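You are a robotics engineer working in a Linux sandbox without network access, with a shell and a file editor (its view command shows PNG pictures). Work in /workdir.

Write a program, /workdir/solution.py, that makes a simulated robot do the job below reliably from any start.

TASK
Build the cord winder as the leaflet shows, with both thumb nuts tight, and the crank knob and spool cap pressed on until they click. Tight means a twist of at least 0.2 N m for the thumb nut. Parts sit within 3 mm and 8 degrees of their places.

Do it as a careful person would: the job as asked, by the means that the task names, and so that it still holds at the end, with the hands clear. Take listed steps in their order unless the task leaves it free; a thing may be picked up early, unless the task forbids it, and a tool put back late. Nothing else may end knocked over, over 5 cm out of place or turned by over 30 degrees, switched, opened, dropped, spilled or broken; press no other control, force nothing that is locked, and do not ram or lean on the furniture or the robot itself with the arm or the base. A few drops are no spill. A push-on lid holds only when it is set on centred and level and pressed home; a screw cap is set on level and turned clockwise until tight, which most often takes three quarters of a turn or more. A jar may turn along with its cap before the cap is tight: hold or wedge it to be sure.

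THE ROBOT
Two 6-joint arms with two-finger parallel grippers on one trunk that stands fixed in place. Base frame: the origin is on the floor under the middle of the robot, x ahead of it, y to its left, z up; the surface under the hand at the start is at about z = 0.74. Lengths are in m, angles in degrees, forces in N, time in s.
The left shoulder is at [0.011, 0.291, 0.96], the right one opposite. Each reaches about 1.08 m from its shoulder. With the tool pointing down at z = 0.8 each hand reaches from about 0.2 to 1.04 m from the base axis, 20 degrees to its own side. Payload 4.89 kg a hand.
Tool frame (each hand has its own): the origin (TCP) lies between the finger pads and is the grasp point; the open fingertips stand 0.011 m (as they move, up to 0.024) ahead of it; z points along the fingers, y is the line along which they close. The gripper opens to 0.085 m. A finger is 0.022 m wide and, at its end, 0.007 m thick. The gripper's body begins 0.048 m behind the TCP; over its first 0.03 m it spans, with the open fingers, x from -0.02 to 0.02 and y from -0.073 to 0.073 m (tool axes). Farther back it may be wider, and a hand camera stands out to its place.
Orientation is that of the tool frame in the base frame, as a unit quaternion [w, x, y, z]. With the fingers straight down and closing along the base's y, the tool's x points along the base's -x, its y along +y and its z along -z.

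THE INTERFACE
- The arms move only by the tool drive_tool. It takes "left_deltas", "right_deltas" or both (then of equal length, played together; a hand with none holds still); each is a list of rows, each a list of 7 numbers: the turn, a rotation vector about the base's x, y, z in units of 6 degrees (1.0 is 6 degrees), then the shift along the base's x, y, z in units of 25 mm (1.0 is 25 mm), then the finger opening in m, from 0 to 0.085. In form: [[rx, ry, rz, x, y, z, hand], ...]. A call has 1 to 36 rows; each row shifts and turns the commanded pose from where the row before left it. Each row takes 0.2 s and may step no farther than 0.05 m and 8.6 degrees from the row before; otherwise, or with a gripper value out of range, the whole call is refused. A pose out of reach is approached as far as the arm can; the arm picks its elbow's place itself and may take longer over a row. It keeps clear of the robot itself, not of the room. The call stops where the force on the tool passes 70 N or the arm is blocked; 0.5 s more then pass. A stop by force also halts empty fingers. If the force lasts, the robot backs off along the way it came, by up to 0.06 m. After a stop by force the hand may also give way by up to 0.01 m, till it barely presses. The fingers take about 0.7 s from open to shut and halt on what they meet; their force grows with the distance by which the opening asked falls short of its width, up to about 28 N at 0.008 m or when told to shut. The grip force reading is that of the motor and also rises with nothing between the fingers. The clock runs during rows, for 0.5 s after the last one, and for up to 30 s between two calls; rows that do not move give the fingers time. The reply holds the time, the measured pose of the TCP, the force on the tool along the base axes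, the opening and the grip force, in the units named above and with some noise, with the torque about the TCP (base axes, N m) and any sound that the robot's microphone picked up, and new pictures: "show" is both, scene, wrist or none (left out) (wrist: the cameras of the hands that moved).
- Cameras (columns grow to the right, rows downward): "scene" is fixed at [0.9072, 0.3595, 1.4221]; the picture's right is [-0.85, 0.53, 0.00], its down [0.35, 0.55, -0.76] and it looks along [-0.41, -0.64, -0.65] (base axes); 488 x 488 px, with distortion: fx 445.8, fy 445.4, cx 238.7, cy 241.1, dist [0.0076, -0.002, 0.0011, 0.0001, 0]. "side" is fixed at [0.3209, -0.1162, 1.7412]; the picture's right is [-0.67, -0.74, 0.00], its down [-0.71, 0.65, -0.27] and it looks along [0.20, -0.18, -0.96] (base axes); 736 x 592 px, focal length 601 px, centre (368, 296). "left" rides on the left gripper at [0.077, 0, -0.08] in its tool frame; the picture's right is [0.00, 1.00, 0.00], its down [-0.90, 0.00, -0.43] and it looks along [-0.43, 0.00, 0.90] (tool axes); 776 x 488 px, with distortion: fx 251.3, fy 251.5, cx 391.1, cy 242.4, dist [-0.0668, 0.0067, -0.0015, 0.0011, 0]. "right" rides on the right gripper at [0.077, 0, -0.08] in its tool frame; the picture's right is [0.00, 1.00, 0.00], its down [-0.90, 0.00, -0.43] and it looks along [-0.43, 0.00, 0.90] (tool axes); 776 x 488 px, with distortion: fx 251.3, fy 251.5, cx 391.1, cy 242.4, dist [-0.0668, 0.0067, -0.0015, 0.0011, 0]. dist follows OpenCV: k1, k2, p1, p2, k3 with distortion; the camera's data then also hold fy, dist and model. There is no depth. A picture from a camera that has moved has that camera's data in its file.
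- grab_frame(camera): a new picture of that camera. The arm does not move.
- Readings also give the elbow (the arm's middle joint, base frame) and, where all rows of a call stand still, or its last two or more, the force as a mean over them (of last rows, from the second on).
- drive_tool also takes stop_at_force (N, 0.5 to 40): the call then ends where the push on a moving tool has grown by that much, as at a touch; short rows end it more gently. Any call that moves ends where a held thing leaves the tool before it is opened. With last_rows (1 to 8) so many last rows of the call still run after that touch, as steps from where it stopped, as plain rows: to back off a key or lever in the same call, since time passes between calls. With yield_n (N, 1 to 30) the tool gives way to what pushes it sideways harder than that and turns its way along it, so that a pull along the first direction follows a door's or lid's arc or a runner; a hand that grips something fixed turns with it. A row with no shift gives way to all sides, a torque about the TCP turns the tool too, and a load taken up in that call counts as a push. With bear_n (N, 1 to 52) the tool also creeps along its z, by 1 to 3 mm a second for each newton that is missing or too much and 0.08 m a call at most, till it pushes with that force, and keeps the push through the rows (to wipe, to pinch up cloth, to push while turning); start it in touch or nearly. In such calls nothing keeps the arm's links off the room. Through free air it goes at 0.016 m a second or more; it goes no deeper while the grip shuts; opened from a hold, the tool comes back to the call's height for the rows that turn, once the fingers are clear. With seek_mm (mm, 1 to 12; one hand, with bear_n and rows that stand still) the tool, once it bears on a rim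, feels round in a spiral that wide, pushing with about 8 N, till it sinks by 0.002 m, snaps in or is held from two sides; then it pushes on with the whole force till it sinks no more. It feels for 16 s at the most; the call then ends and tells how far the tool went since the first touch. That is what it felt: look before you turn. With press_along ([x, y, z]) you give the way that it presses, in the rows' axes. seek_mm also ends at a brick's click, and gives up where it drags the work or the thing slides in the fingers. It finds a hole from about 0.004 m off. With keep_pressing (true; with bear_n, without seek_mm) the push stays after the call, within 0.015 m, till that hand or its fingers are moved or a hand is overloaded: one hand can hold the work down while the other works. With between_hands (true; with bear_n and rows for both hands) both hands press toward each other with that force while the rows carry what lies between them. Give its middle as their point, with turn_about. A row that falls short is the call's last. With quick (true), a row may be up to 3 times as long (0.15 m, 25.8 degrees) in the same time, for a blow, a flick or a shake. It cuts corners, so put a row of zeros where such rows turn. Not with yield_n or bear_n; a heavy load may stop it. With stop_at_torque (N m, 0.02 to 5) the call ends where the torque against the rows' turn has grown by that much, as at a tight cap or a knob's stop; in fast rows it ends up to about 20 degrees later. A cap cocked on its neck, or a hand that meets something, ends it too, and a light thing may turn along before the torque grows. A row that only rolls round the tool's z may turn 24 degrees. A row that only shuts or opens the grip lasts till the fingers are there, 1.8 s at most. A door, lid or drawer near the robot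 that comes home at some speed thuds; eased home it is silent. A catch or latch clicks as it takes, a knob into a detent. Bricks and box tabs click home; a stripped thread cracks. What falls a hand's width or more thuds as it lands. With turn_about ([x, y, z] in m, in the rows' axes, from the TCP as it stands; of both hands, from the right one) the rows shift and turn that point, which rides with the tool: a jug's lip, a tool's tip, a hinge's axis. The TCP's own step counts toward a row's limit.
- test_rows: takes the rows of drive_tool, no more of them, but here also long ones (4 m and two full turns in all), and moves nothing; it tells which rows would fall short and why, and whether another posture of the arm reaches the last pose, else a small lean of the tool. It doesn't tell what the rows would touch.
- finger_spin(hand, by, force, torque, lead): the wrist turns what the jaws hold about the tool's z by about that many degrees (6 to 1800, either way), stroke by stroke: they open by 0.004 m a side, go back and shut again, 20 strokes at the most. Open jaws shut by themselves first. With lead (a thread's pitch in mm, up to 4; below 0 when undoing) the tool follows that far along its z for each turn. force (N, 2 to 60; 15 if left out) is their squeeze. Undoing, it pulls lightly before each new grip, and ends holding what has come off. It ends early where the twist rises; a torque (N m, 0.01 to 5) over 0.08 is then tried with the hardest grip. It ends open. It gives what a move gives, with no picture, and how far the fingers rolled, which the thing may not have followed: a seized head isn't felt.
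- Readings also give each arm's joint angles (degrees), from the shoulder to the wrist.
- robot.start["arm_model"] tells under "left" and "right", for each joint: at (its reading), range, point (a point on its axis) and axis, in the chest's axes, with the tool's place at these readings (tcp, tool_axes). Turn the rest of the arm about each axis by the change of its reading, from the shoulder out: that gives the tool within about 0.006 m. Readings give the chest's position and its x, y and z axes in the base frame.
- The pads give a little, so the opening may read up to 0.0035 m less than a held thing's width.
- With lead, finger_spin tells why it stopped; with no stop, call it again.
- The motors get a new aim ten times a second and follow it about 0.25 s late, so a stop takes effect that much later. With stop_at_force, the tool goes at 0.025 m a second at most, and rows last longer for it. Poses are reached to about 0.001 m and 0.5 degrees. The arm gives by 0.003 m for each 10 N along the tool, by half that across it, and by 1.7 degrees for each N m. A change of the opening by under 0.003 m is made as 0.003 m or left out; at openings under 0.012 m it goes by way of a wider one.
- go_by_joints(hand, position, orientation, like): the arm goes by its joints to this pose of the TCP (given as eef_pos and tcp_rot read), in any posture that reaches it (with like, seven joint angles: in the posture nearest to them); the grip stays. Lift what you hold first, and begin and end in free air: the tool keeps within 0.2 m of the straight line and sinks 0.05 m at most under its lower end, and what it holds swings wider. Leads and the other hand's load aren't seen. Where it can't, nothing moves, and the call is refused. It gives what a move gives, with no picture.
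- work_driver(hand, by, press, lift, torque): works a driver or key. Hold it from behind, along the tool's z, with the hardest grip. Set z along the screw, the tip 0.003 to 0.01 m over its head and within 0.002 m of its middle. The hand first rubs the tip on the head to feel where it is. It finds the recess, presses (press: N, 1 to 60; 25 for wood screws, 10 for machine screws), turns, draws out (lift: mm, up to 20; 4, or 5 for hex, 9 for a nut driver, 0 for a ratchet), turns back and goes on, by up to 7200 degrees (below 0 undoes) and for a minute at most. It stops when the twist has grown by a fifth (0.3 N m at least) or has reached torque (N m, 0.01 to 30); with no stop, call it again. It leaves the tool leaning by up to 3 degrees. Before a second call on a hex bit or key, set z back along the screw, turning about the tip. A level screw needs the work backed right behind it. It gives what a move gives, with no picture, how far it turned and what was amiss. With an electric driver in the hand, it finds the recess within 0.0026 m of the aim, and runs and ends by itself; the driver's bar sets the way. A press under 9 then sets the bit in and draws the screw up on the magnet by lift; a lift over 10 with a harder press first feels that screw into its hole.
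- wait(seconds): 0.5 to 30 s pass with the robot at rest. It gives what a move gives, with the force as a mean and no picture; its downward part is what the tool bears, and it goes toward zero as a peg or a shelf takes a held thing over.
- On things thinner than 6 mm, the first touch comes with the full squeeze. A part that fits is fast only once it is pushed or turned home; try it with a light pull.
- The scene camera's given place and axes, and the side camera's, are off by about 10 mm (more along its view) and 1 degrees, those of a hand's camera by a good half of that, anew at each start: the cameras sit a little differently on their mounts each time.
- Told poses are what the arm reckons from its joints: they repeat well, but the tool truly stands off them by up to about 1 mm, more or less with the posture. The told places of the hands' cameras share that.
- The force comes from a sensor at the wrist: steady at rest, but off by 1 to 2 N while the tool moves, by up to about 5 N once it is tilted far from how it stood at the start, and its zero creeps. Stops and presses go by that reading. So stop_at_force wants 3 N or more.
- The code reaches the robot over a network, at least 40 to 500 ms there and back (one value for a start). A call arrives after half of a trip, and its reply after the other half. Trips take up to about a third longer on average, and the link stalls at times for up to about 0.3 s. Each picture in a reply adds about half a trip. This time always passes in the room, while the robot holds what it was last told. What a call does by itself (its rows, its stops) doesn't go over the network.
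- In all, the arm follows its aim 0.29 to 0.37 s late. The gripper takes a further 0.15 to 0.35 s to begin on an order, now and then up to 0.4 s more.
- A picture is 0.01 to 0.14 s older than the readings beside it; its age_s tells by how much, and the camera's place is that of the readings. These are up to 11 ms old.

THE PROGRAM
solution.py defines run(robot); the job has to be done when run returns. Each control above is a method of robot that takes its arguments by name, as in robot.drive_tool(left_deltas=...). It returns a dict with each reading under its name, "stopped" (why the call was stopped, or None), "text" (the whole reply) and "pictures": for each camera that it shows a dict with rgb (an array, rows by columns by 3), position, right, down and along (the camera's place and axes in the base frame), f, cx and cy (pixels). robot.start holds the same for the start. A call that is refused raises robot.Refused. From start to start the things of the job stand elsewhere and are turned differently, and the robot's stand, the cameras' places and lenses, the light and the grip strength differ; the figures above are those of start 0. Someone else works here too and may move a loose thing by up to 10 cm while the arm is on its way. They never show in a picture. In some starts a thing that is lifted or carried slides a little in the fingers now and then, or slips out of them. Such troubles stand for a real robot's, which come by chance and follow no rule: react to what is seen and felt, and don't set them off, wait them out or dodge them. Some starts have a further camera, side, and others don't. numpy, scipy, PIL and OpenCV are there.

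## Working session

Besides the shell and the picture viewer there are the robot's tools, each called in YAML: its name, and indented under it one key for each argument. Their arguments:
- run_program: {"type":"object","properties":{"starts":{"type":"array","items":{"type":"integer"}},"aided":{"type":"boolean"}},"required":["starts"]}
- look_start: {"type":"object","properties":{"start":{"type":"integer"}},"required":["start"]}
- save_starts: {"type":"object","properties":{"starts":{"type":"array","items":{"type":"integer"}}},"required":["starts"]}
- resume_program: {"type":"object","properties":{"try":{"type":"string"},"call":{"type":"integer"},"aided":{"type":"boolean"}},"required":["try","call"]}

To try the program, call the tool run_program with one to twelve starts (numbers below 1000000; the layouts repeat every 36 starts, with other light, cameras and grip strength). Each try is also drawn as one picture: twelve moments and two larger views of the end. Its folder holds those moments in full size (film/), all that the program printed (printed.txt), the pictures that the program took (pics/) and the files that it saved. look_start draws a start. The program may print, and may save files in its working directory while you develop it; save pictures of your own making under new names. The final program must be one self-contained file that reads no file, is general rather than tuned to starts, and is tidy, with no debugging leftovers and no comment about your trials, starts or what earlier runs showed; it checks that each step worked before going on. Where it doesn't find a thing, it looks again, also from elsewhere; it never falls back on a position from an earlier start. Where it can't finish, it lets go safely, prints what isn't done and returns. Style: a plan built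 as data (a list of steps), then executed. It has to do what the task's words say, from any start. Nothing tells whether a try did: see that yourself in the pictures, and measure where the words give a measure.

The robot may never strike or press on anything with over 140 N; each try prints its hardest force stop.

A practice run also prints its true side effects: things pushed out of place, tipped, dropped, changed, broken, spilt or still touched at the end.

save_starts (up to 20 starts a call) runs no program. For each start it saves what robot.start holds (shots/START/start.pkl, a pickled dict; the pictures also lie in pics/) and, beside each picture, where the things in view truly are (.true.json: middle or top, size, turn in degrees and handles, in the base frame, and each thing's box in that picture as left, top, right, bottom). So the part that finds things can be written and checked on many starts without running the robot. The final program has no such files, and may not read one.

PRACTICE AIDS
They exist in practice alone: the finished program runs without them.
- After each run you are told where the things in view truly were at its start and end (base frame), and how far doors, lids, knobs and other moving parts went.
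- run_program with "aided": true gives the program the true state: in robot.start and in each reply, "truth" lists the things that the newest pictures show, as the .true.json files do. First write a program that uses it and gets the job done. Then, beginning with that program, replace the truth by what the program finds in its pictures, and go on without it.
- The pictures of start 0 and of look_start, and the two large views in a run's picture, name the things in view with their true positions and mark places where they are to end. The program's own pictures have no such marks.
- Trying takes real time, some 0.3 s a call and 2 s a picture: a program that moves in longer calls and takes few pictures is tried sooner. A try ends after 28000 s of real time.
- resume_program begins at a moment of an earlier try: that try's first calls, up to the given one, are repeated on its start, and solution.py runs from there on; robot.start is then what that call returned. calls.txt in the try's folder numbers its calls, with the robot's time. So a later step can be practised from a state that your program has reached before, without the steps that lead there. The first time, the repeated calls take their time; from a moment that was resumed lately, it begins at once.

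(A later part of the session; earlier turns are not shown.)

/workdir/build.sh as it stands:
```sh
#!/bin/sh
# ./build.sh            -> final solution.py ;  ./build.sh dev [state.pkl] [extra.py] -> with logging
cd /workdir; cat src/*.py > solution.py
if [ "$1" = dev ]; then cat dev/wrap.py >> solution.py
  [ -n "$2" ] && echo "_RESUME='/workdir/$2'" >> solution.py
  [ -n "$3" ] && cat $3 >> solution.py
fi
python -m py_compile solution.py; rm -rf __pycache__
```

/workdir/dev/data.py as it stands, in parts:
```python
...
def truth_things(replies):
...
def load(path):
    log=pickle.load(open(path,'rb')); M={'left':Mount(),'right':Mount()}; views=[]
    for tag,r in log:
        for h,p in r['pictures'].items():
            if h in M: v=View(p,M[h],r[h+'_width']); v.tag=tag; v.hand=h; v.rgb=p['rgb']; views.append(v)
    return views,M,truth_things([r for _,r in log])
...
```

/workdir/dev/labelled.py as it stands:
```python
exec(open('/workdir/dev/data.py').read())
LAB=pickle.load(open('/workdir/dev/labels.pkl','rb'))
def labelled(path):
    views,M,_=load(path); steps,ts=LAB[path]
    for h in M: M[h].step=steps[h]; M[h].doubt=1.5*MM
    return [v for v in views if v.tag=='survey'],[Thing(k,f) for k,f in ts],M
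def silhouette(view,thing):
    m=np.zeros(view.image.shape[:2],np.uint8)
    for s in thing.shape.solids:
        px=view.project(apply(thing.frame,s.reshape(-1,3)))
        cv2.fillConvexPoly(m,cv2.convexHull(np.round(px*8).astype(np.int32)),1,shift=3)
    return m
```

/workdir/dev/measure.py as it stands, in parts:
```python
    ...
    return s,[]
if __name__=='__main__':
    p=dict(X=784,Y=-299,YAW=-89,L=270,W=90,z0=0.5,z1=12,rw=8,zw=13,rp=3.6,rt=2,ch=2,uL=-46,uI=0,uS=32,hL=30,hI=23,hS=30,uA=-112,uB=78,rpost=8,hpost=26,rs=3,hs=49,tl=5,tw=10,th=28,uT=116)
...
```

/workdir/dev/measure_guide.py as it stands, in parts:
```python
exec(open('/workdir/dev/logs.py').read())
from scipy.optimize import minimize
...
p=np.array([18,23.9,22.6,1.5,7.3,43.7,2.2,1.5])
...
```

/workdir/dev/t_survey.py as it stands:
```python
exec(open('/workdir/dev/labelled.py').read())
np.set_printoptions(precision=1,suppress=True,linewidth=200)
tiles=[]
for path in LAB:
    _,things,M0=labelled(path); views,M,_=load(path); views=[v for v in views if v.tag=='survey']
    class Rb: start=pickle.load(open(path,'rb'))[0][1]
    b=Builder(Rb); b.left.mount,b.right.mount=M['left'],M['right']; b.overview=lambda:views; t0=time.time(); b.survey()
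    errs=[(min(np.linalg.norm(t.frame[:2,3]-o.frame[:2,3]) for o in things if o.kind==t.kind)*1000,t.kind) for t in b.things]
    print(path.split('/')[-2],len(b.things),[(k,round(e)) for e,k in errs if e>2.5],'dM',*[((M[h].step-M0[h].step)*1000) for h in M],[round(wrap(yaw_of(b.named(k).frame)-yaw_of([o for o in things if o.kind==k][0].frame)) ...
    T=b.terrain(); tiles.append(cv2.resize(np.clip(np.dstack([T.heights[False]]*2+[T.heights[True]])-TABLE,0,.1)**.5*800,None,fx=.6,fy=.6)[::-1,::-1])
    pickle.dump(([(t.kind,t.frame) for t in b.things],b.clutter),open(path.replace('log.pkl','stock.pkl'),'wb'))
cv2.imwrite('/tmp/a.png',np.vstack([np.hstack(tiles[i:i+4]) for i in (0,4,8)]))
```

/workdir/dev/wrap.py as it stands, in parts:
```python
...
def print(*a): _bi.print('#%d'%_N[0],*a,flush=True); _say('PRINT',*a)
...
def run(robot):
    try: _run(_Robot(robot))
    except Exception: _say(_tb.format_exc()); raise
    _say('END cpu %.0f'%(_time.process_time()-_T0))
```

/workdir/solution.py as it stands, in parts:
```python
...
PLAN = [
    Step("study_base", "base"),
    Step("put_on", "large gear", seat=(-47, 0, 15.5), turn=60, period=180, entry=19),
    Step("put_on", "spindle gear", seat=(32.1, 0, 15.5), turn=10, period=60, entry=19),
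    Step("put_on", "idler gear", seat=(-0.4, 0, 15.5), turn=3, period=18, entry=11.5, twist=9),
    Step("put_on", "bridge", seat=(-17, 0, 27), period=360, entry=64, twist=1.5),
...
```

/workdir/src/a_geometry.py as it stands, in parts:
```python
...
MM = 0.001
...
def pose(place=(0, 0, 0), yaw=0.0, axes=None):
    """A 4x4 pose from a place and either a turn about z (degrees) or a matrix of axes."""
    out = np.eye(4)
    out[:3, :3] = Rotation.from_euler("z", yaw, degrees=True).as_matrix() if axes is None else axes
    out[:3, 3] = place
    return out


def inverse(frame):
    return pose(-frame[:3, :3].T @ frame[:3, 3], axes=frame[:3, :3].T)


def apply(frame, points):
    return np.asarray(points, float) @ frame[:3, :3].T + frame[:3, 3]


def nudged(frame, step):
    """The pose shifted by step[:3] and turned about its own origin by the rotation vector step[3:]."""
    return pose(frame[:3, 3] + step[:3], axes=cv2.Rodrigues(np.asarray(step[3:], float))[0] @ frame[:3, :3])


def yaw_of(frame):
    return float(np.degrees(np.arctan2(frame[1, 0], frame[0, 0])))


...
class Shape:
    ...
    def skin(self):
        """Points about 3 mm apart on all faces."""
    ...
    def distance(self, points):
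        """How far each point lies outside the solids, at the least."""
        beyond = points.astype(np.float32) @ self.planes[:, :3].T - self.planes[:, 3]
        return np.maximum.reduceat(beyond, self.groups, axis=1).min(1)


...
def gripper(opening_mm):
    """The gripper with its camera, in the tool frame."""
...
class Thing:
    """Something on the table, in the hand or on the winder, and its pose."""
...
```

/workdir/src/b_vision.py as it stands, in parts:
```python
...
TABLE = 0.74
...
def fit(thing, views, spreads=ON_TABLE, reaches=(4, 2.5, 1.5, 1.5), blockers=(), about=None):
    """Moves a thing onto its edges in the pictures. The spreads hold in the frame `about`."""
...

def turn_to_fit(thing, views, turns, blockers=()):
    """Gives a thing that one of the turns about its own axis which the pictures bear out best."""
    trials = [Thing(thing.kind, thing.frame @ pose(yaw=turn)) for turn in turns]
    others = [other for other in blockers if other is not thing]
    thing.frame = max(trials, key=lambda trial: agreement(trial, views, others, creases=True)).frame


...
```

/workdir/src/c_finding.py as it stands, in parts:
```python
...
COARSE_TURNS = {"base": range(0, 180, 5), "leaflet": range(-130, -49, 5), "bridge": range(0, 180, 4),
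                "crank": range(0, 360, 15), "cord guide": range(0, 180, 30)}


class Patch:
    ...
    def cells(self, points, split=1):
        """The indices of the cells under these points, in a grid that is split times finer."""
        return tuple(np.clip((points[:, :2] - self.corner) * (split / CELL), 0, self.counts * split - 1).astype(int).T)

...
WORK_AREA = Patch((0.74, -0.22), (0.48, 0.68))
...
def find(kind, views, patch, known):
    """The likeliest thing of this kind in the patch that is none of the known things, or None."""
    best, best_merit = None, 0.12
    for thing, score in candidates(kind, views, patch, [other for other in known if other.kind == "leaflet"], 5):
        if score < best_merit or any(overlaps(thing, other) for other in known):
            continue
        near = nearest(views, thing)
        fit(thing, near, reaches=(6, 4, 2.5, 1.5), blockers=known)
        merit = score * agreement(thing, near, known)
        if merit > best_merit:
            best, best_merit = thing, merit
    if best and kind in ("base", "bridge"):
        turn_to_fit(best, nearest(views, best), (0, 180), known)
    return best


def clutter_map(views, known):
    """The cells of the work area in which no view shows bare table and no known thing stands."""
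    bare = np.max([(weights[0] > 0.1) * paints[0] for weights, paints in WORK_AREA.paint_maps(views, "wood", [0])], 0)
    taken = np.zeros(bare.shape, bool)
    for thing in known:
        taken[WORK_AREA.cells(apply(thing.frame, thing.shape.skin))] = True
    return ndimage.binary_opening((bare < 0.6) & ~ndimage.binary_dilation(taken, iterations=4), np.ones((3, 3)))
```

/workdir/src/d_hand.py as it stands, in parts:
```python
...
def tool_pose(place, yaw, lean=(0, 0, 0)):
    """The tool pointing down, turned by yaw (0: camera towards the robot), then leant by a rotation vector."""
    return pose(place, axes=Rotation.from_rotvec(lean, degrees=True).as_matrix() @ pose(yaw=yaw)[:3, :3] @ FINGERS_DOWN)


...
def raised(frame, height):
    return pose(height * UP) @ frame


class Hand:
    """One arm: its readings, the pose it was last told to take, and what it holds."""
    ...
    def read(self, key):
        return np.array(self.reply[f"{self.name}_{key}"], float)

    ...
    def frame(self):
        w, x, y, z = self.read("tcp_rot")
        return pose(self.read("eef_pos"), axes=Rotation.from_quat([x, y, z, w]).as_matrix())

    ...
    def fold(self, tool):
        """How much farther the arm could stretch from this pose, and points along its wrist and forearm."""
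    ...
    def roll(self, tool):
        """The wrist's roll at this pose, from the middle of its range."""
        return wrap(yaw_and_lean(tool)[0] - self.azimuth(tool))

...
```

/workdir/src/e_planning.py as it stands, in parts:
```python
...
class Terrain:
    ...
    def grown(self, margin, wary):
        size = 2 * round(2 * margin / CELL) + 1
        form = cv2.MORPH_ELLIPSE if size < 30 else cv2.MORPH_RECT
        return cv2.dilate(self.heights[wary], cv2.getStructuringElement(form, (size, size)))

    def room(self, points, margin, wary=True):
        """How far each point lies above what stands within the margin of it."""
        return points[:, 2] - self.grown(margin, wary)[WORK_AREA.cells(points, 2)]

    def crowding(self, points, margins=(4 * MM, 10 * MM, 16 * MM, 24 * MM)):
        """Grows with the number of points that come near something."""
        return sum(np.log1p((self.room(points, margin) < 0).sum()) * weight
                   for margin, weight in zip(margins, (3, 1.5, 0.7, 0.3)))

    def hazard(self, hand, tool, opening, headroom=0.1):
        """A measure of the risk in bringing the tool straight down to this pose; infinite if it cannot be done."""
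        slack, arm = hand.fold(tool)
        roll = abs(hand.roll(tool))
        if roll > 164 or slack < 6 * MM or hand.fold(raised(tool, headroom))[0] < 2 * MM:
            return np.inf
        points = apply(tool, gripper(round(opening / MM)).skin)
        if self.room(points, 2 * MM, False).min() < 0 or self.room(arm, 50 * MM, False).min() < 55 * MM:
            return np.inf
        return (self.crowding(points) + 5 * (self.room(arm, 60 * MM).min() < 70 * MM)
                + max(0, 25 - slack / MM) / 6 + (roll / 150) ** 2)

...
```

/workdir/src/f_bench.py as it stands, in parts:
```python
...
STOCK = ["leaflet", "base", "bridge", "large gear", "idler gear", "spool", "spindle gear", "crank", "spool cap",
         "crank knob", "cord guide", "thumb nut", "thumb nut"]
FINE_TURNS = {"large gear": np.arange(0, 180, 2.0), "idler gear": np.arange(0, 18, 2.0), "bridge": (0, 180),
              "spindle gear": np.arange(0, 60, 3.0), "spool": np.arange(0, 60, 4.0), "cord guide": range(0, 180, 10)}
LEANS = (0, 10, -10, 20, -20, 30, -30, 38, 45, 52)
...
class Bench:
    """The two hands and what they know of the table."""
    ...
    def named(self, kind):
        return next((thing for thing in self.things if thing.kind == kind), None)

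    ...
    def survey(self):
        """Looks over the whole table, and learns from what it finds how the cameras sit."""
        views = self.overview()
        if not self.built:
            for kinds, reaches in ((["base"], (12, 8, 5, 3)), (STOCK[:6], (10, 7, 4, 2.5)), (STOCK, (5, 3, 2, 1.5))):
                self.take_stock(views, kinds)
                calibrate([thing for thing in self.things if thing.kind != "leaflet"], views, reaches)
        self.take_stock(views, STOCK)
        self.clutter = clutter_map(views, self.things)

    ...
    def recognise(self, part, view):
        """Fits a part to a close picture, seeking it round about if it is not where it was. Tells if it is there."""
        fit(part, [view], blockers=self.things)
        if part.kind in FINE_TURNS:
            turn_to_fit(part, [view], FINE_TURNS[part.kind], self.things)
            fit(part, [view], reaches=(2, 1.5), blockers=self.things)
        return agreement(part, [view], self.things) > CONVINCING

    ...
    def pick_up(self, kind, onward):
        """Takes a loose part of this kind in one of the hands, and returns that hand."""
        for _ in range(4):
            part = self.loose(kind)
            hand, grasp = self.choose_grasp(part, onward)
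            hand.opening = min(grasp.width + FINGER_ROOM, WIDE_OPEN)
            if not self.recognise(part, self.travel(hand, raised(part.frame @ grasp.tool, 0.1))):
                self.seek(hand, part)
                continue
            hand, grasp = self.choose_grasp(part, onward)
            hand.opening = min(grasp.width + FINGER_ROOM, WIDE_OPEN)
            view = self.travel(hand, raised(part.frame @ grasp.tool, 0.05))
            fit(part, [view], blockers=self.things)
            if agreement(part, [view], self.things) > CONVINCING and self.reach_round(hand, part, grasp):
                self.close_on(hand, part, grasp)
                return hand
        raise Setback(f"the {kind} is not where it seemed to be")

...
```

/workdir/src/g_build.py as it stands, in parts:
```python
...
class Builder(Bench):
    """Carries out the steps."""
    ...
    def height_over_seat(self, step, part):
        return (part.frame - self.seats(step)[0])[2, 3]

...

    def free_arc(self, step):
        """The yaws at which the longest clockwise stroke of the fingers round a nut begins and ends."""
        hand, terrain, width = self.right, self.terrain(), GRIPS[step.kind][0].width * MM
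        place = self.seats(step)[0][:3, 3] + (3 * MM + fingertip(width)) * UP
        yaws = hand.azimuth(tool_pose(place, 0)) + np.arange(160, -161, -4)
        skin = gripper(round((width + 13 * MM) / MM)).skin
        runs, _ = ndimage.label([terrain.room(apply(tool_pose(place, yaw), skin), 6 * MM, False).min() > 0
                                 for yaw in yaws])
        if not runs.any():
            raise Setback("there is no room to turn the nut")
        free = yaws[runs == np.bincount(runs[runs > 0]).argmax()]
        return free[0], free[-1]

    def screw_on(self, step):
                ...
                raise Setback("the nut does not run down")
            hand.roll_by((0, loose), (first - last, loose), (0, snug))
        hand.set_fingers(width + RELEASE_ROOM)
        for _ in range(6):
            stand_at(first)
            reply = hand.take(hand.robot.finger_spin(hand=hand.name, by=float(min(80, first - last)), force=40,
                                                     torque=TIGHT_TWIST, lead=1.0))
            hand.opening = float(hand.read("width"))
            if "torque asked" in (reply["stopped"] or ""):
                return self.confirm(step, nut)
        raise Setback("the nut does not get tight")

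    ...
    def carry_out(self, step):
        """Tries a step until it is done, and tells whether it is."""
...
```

```bash
cd /workdir; python - <<'E'
s=open('src/c_finding.py').read()
a='''    return ndimage.binary_opening((bare < 0.6) & ~ndimage.binary_dilation(taken, iterations=4), np.ones((3, 3)))
'''
b='''    strange = ndimage.binary_opening((bare < 0.85) & ~ndimage.binary_dilation(taken, iterations=4), np.ones((3, 3)))
    return strange | ndimage.binary_closing(strange, np.ones((9, 9)))
'''
assert a in s; open('src/c_finding.py','w').write(s.replace(a,b))
E
python dev/t_survey.py | cut -c1-200; cp /tmp/a.png t.png
```

```text
005_start1 13 [('cord guide', 4)] dM [-0.3  0.6 -0.1  1.   0.9  0.8] [ 0.  -0.1 -0.  -0.3 -0.  -0. ] [0, 0, 0, -91] 15
005_start14 13 [('cord guide', 4)] dM [-0.5  0.5 -0.3  0.4  1.3  0.7] [-0.1 -0.   0.  -0.1  0.   0.1] [0, 0, 0, 94] 15
005_start2 13 [('leaflet', 3), ('spindle gear', 5)] dM [-0.   0.3  0.1  0.4 -0.   0.3] [-0.1 -0.1 -0.  -0.2  0.1  0.1] [0, 0, 0, -180] 15
005_start21 13 [('leaflet', 3)] dM [ 0.  -1.   0.2 -1.7 -0.9 -0.2] [-0.1 -0.3  0.  -0.3  0.2 -0. ] [1, 0, 0, -180] 17
005_start24 13 [('leaflet', 3)] dM [-0.1  0.2  0.   0.3  0.1  0.1] [ 0.   0.1  0.   0.1  0.  -0. ] [0, 0, 0, 1] 17
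005_start25 13 [('leaflet', 4)] dM [ 3.   7.4 -5.1 14.4 -5.1  2.3] [ 0.1 -0.1 -0.1 -0.2  0.2 -0.2] [0, 0, 0, -180] 18
005_start26 13 [('cord guide', 4)] dM [-0.7 -1.2 -0.3 -1.4  1.1 -0.8] [ 0.2  0.1  0.2  0.5 -0.  -0.5] [0, 0, 0, 91] 18
005_start28 13 [('leaflet', 4)] dM [-0.1  0.5 -0.1  0.8  0.5  0.3] [-0.2  0.   0.  -0.1  0.1  0.2] [0, 0, 0, 111] 17
005_start32 13 [] dM [-0.3  1.  -0.2  1.7  0.5  0.5] [ 0.1 -0.3 -0.  -0.4 -0.  -0.2] [0, 0, 0, 0] 16
005_start33 13 [('leaflet', 4)] dM [-0.1 -1.  -0.1 -2.  -0.5 -0.2] [ 0.2  0.   0.1  0.3 -0.  -0.2] [0, 0, 0, -1] 15
005_start6 13 [('leaflet', 3)] dM [-0.1 -0.5  0.1 -0.9 -0.1 -0.4] [-0.  -0.1  0.1  0.1  0.1  0. ] [0, 0, 0, 179] 18
005_start9 13 [] dM [-0.4 -0.2 -0.5 -0.4  1.5  0.2] [ 0.   0.1  0.   0.1  0.2 -0.3] [0, 0, 0, 0] 17[ WARN:0@198.052] global loadsave.cpp:1063 imwrite_ Unsupported depth image for selected encoder is fallbacked to CV_8U.
```

View /workdir/t.png

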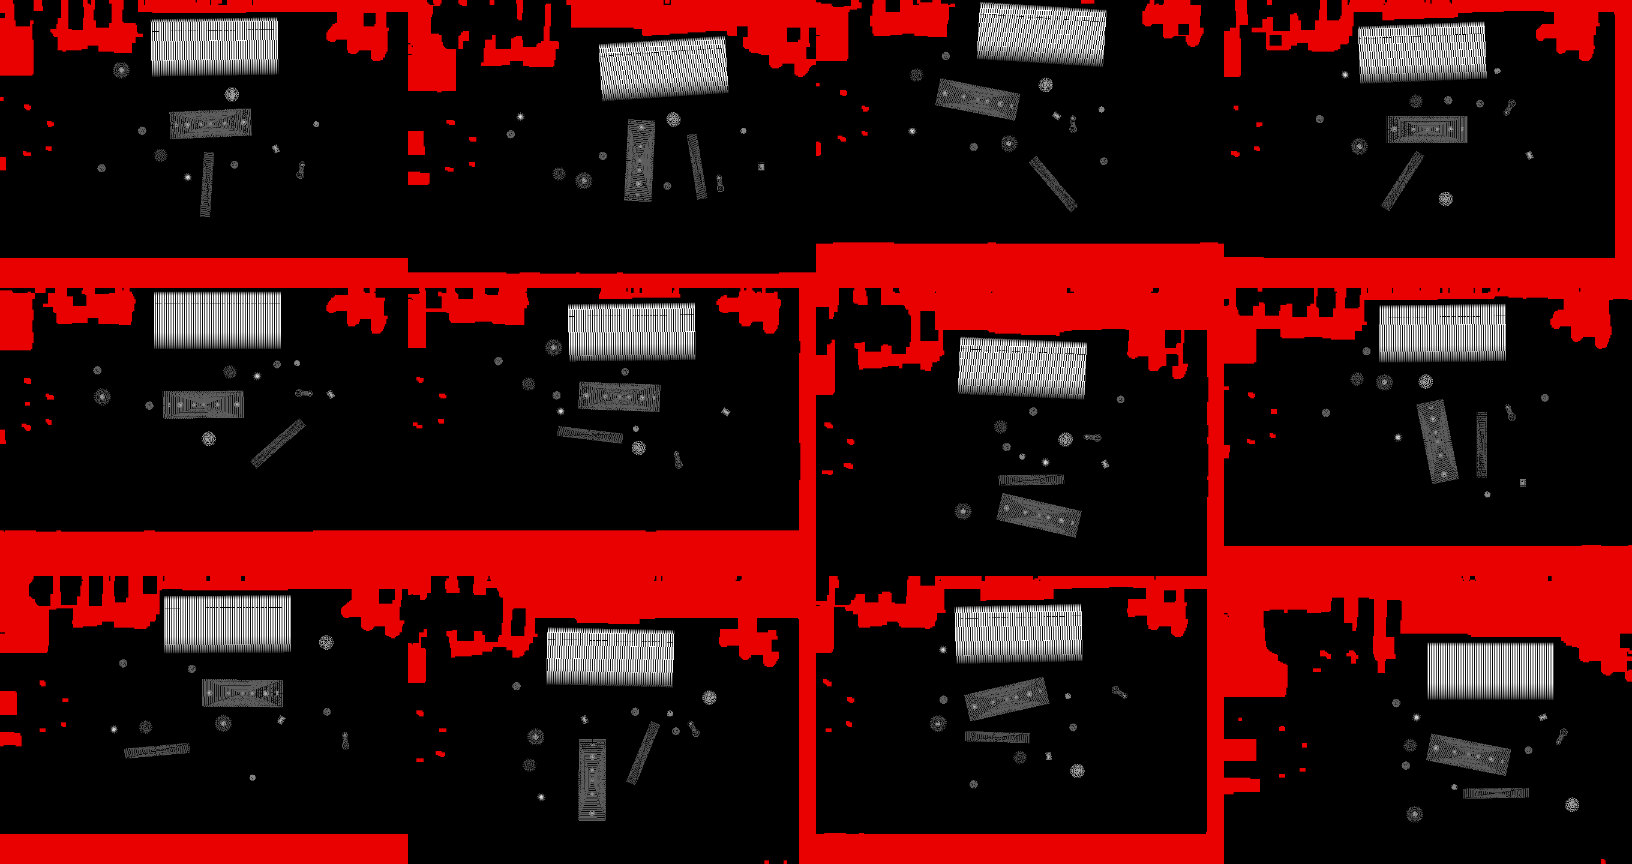

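```bash
cd /workdir; python - <<'E'
def sub(f,a,b):
    s=open(f).read(); assert s.count(a)==1,(f,a,s.count(a)); open(f,'w').write(s.replace(a,b))
sub('src/b_vision.py','''def turn_to_fit(thing, views, turns, blockers=()):
    """Gives a thing that one of the turns about its own axis which the pictures bear out best."""
    trials = [Thing(thing.kind, thing.frame @ pose(yaw=turn)) for turn in turns]
    others = [other for other in blockers if other is not thing]
''','''def turn_to_fit(thing, views, turns, blockers=(), reaches=()):
    """Gives a thing that one of the turns about its own axis which the pictures bear out best, fitted if asked."""
    trials = [Thing(thing.kind, thing.frame @ pose(yaw=turn)) for turn in turns]
    others = [other for other in blockers if other is not thing]
    for trial in trials:
        fit(trial, views, reaches=reaches, blockers=others)
''')
sub('src/c_finding.py','''        fit(thing, near, reaches=(6, 4, 2.5, 1.5), blockers=known)
''','''        turn_to_fit(thing, near, ROUGH_TURNS.get(kind, [0]), known, (6, 4, 2.5, 1.5))
''')
sub('src/c_finding.py','''                "crank": range(0, 360, 15), "cord guide": range(0, 180, 30)}
''','''                "crank": range(0, 360, 15)}
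ROUGH_TURNS = {"cord guide": range(0, 180, 30)}
''')
sub('src/f_bench.py','''np.arange(0, 60, 4.0), "cord guide": range(0, 180, 10)}''','''np.arange(0, 60, 4.0)}''')
sub('src/f_bench.py','''        fit(part, [view], blockers=self.things)
        if part.kind in FINE_TURNS:''','''        turn_to_fit(part, [view], ROUGH_TURNS.get(part.kind, [0]), self.things, (6, 4, 2.5, 1.5, 1.5))
        if part.kind in FINE_TURNS:''')
E
cat > dev/t_plan.py <<'E'
# kinematic stand-in: runs the whole plan on a layout without vision, checking reach, roll and collisions
exec(open('/workdir/dev/logs.py').read())
import io,contextlib
def layout(n):
    T=[]
    for f in glob.glob('/workdir/shots/%d/pics/*.true.json'%n): T+=json.load(open(f))['things']
    th=truth_things([{'truth':T}])
    f='/workdir/runs/005_start%d/stock.pkl'%n; cl=np.zeros(WORK_AREA.counts,bool)
    if os.path.exists(f):
        s,cl=pickle.load(open(f,'rb')); return [Thing(k,fr) for k,fr in s],cl
    f='/workdir/dev/stock/%d.pkl'%n
    if os.path.exists(f):
        s,cl=pickle.load(open(f,'rb')); return [Thing(k,fr) for k,fr in s],cl
    return th,cl
class FV:
    def __init__(s,t): s.tool=t
def fake(n):
    things,cl=layout(n); start=pickle.load(open('/workdir/shots/%d/start.pkl'%n,'rb'))
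    class Rb: pass
    Rb.start=start; b=Builder(Rb); b.things,b.clutter=things,cl; b.notes=[]; b.rows=0
    b.survey=lambda:None
    G=globals(); G['fit']=G['turn_to_fit']=G['calibrate']=lambda *a,**k:None; G['agreement']=lambda *a,**k:1
    def patch(h):
        h.aim=tool_pose((0.36,0.52*h.side,1.05),0) if h.side>0 else tool_pose((.69,-.36,1.05),0)
        def read(key):
            if key=='width': return h.grasp.width if h.load else h.fw
        h.read=read; h.fw=0
        def drive(frames,**o):
            other=[t for t in b.things if t is not h.load and not(h.load and h.load.kind=='crank knob' and t.kind=='crank' and h.load in b.built)]
            for f in frames[::1]:
                b.rows+=1
                sl,arm=h.fold(f)
                if sl<0: b.notes.append('%s reach %.0f %s'%(b.now,sl*1000,h.name))
                if abs(h.roll(f))>168: b.notes.append('%s roll'%b.now)
                body=apply(f,gripper(round(max(h.opening,h.grasp.width if h.load else 0)/MM)).skin[::3])
                if h.load and not o and f[2,3]>h.aim[2,3]-1: pass
                for t in other:
                    if np.linalg.norm(t.middle-f[:3,3])>t.shape.radius+.5: continue
                    if h.opening==0 and not h.load: continue
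                    d=t.shape.distance(apply(inverse(t.frame),body)).min(); da=t.shape.distance(apply(inverse(t.frame),arm)).min()
                    if d<(1 if t.kind!='leaflet' else 8)*MM and t is not b.target: b.notes.append('%s hits %s %.0f'%(b.now,t.kind,d*1000))
                    if da<.058: b.notes.append('%s arm hits %s %.0f'%(b.now,t.kind,da*1000))
            h.aim=frames[-1]
            if h.load: h.load.frame=h.aim@h.hold
        h.drive=drive; h.view=lambda:FV(h.aim)
        def feel(depth,force=4,stride=0):
            if h.load and b.mode=='seat': drive([raised(h.aim,-b.height_over_seat(b.step,h.load))]); h.clicked=True
            elif h.load: drive([raised(h.aim,TABLE-h.load.frame[2,3])])
            return True
        h.feel_down=feel
        def roll_by(*st,**o):
            for turn,op in st:
                h.opening=op; drive([nudged(h.aim,np.radians([0,0,0,0,0,t])) for t in np.linspace(0,turn,6)])
            return 'x'
        h.roll_by=roll_by; h.take=lambda r:r
    Hand.frame=property(lambda s:s.aim)
    patch(b.left); patch(b.right); b.target=None
    Rb.finger_spin=staticmethod(lambda **k:{'stopped':'torque asked'})
    def wrapm(name,pre=None,post=None):
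        f=getattr(b,name)
        def g(*a):
            if pre: pre(*a)
            o=f(*a)
            if post: post(o,*a)
            return o
        setattr(b,name,g)
    def pre_close(h,p,g): h.fw=g.width; b.target=p; b.log.append('%s%s'%(p.kind[:1]+p.kind.split()[-1][:3],'' if h is b.right and not g.lean else '/%s%d'%(h.name[0].upper(),g.lean)))
    wrapm('close_on',pre_close); wrapm('lower',lambda s:setattr(b,'mode','seat'),lambda o,s:setattr(b,'mode',''))
    wrapm('free_arc',None,lambda o,s:b.log.append('arc%d'%(o[0]-o[1])))
    wrapm('reach_round',lambda h,p,g:setattr(b,'target',p))
    b.mode=''; b.log=[]; b.find_crank_=b.find_crank; b.find_crank=lambda v:yaw_of(inverse(b.named('base').frame)@b.named('crank').frame)
    out=io.StringIO()
    with contextlib.redirect_stdout(out):
        for step in PLAN:
            b.now,b.step=step.kind,step
            if not b.carry_out(step): b.notes.append('FAILED '+step.kind); break
    from collections import Counter
    worst={}
    for x in b.notes:
        w=x.split(); key=' '.join(t for t in w if not t.lstrip('-').isdigit()); val=[int(t) for t in w if t.lstrip('-').isdigit()]
        worst[key]=min(worst.get(key,999),val[0] if val else 0)
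    print(n,len(things),'rows',b.rows,[x for x in b.log if '/' in x or x.startswith('arc')],worst,dict(Counter(out.getvalue().splitlines())),flush=True)
    Hand.frame=FRAME
FRAME=Hand.frame
if __name__=='__main__':
    for n in map(int,sys.argv[1:]): fake(n)
E
time python dev/t_plan.py 0 1 2 6
```

```text
0 12 rows 1045 ['arc320', 'arc100'] {} {}
1 13 rows 1404 ['lgea/L-20', 'arc320', 'arc96'] {'crank reach right': -80, 'crank hits leaflet': -54, 'FAILED crank': 0} {'crank: the crank does not stand as the leaflet shows it': 5}
2 13 rows 755 ['lgea/L-10', 'lgea/L0', 'lgea/L0', 'lgea/L0', 'lgea/L0', 'lgea/L0', 'lgea/L0', 'lgea/L0', 'lgea/L0', 'lgea/L0', 'lgea/L0', 'lgea/L0', 'lgea/L0', 'lgea/L0', 'lgea/L0'] {'FAILED large gear': 0} {'large gear: the large gear stays out of reach': 5}
6 13 rows 1128 ['sgea/L-30', 'arc320', 'arc100'] {} {}
real	3m54.761s
user	6m9.148s
sys	0m1.176s
```

```bash
cd /workdir; export OMP_NUM_THREADS=1 OPENBLAS_NUM_THREADS=1; sed -i 's/for f in frames\[::1\]:/for f in frames[::-2]:/; s/\.skin\[::3\])$/.skin[::7])/; s/>t.shape.radius+.5: continue/>t.shape.radius+(.5 if t.kind=="leaflet" else .16): continue/' dev/t_plan.py; python - <<'E'
import sys; sys.argv=['x']
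src=open('/workdir/dev/t_plan.py').read().replace("if __name__=='__main__':","if 0:").replace("    Hand.frame=FRAME","    globals()['B']=b")
exec(src)
import cProfile,pstats
ATTEMPTS=1
cProfile.run('fake(1)','/tmp/prof'); pstats.Stats('/tmp/prof').sort_stats('cumtime').print_stats(18)
b=B
for k in ('base','crank','crank knob','leaflet'): t=b.named(k); print(k,t.frame[:3,3]*1000,yaw_of(t.frame))
E
```

```text
1 13 rows 607 ['lgea/L-20', 'arc320', 'arc96'] {'crank reach right': -72, 'crank hits leaflet': -29, 'FAILED crank': 0} {'crank: the crank does not stand as the leaflet shows it': 1}
Thu Dec 24 02:48:01 2026    /tmp/prof

         7992244 function calls (7989100 primitive calls) in 25.535 seconds

   Ordered by: cumulative time
   List reduced from 421 to 18 due to restriction <18>

   ncalls  tottime  percall  cumtime  percall filename:lineno(function)
        1    0.000    0.000   25.535   25.535 {built-in method builtins.exec}
        1    0.000    0.000   25.535   25.535 <string>:1(<module>)
        1    0.000    0.000   25.535   25.535 <string>:17(fake)
       13    0.000    0.000   25.528    1.964 /workdir/src/g_build.py:263(carry_out)
       11    0.001    0.000   22.160    2.015 /workdir/src/g_build.py:75(bring_over)
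       11    0.000    0.000   20.037    1.822 /workdir/src/f_bench.py:214(fetch)
       12    0.002    0.000   19.195    1.600 /workdir/src/f_bench.py:133(pick_up)
        7    0.000    0.000   18.343    2.620 /workdir/src/g_build.py:143(put_on)
       24    0.035    0.001   16.431    0.685 /workdir/src/f_bench.py:116(choose_grasp)
     7012    0.081    0.000   14.846    0.002 /workdir/src/e_planning.py:74(hazard)
    36816    2.337    0.000   11.307    0.000 /workdir/src/e_planning.py:65(room)
5065/4911    0.015    0.000    8.814    0.002 {built-in method builtins.sum}
     5003    0.009    0.000    8.547    0.002 /workdir/src/e_planning.py:69(crowding)
    25015    0.131    0.000    8.524    0.000 /workdir/src/e_planning.py:71(<genexpr>)
    37854    4.613    0.000    7.981    0.000 /workdir/src/c_finding.py:24(cells)
      181    0.062    0.000    5.315    0.029 <string>:28(drive)
      134    0.002    0.000    4.814    0.036 /workdir/src/d_hand.py:106(go)
       40    0.001    0.000    4.239    0.106 /workdir/src/f_bench.py:43(travel)


base [ 807.3 -242.1  740. ] 133.91573798925074
crank [ 928.5 -368.   778.7] 137.92531349546033
crank knob [ 813.  -435.6  792.8] -141.5557809315413
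leaflet [1063.4 -255.3  740. ] -89.1038246333506
```

```bash
cd /workdir; export OMP_NUM_THREADS=1 OPENBLAS_NUM_THREADS=1; python - <<'E'
def sub(f,a,b):
    s=open(f).read(); assert s.count(a)==1,(f,a,s.count(a)); open(f,'w').write(s.replace(a,b))
sub('src/a_geometry.py','''    return pose(-frame[:3, :3].T @ frame[:3, 3], axes=frame[:3, :3].T)
''','''    return np.linalg.inv(frame)
''')
sub('src/e_planning.py','''        return sum(np.log1p((self.room(points, margin) < 0).sum()) * weight
''','''        cells = WORK_AREA.cells(points, 2)
        return sum(np.log1p((points[:, 2] < self.grown(margin, True)[cells]).sum()) * weight
''')
sub('src/e_planning.py','''        points = apply(tool, gripper(round(opening / MM)).skin)
''','''        points = apply(tool, gripper(round(opening / MM)).skin[::2])
''')
E
(python dev/t_plan.py 1 9 14 21 24 3 4 5 7 8 10 11 12 13 15 16 17 > /tmp/p1.txt 2>&1 &) ; python dev/t_plan.py 25 26 28 32 33 18 19 20 22 23 27 29 30 31 34 35 > /tmp/p2.txt 2>&1; sleep 20; cat /tmp/p1.txt /tmp/p2.txt | cut -c1-330
```

```text
1 13 rows 600 ['lgea/L-20', 'arc320', 'arc95'] {} {}
9 13 rows 543 ['arc320', 'arc100'] {} {}
14 13 rows 601 ['sgea/L0', 'arc320', 'arc104'] {} {}
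21 13 rows 678 ['sgea/L-20', 'arc320', 'arc100', 'tnut/L0', 'ckno/R20'] {} {}
24 13 rows 679 ['lgea/L0', 'arc320', 'arc104', 'tnut/L-10', 'ckno/R-10'] {} {}
3 12 rows 657 ['sgea/L0', 'arc320', 'arc100', 'tnut/R-10'] {'thumb nut reach left': -15} {}
4 12 rows 588 ['igea/L-10', 'arc320', 'arc100'] {} {}
5 12 rows 604 ['arc320', 'arc100', 'tnut/L0'] {} {}
7 12 rows 573 ['igea/L0', 'arc320', 'arc99'] {} {}
8 12 rows 602 ['lgea/L-10', 'arc320', 'arc100'] {} {}
10 12 rows 547 ['arc320', 'arc104'] {} {}
11 13 rows 529 ['arc320', 'arc100'] {} {}
12 12 rows 548 ['arc320', 'arc100'] {} {}
13 12 rows 610 ['arc320', 'arc104', 'tnut/L0'] {} {}
15 12 rows 593 ['arc320', 'arc99', 'tnut/L0'] {} {}
16 12 rows 569 ['arc320', 'arc100', 'ccra/R10'] {} {}
17 12 rows 600 ['igea/L0', 'arc320', 'arc100'] {} {}
25 13 rows 704 ['lgea/L45', 'igea/L-10', 'arc320', 'arc100', 'tnut/L-20'] {} {}
26 13 rows 532 ['arc320', 'arc100'] {} {}
28 13 rows 736 ['lgea/R-10', 'igea/L-10', 'arc320', 'tnut/L0', 'arc96', 'tnut/L38'] {} {}
32 13 rows 640 ['arc320', 'arc99', 'tnut/L-10', 'sspo/R-20'] {} {}
33 13 rows 622 ['arc320', 'arc100', 'tnut/L0'] {} {}
18 12 rows 644 ['arc320', 'tnut/L0', 'arc100', 'tnut/L-10'] {} {}
19 12 rows 635 ['arc320', 'tnut/R-10', 'arc100', 'tnut/L-20'] {} {}
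20 12 rows 606 ['lgea/L0', 'arc320', 'arc104'] {} {}
22 13 rows 638 ['arc320', 'arc100', 'tnut/L-10', 'scap/R-20'] {} {}
23 12 rows 721 ['lgea/L-10', 'igea/L0', 'arc320', 'arc104', 'tnut/L0'] {} {}
27 12 rows 538 ['arc320', 'arc100'] {} {}
29 12 rows 602 ['igea/L0', 'arc320', 'arc100'] {} {}
30 12 rows 583 ['igea/L-10', 'arc320', 'arc104'] {} {}
31 12 rows 565 ['arc320', 'arc104', 'tnut/R-10'] {} {}
34 12 rows 633 ['lgea/R-10', 'igea/L0', 'arc320', 'arc100'] {} {}
35 12 rows 578 ['lgea/L-10', 'arc320', 'arc100'] {} {}
```

```bash
cd /workdir; cat > dev/x_stop.py <<'E'
_loose=Bench.loose
def _l(s,k):
    try: return _loose(s,k)
    except Setback as e:
        global ATTEMPTS; ATTEMPTS=1; s.survey=lambda:None; raise
Bench.loose=_l
E
./build.sh dev "" dev/x_stop.py; cp -r src bak/src_015
```

```text
(no output)
```

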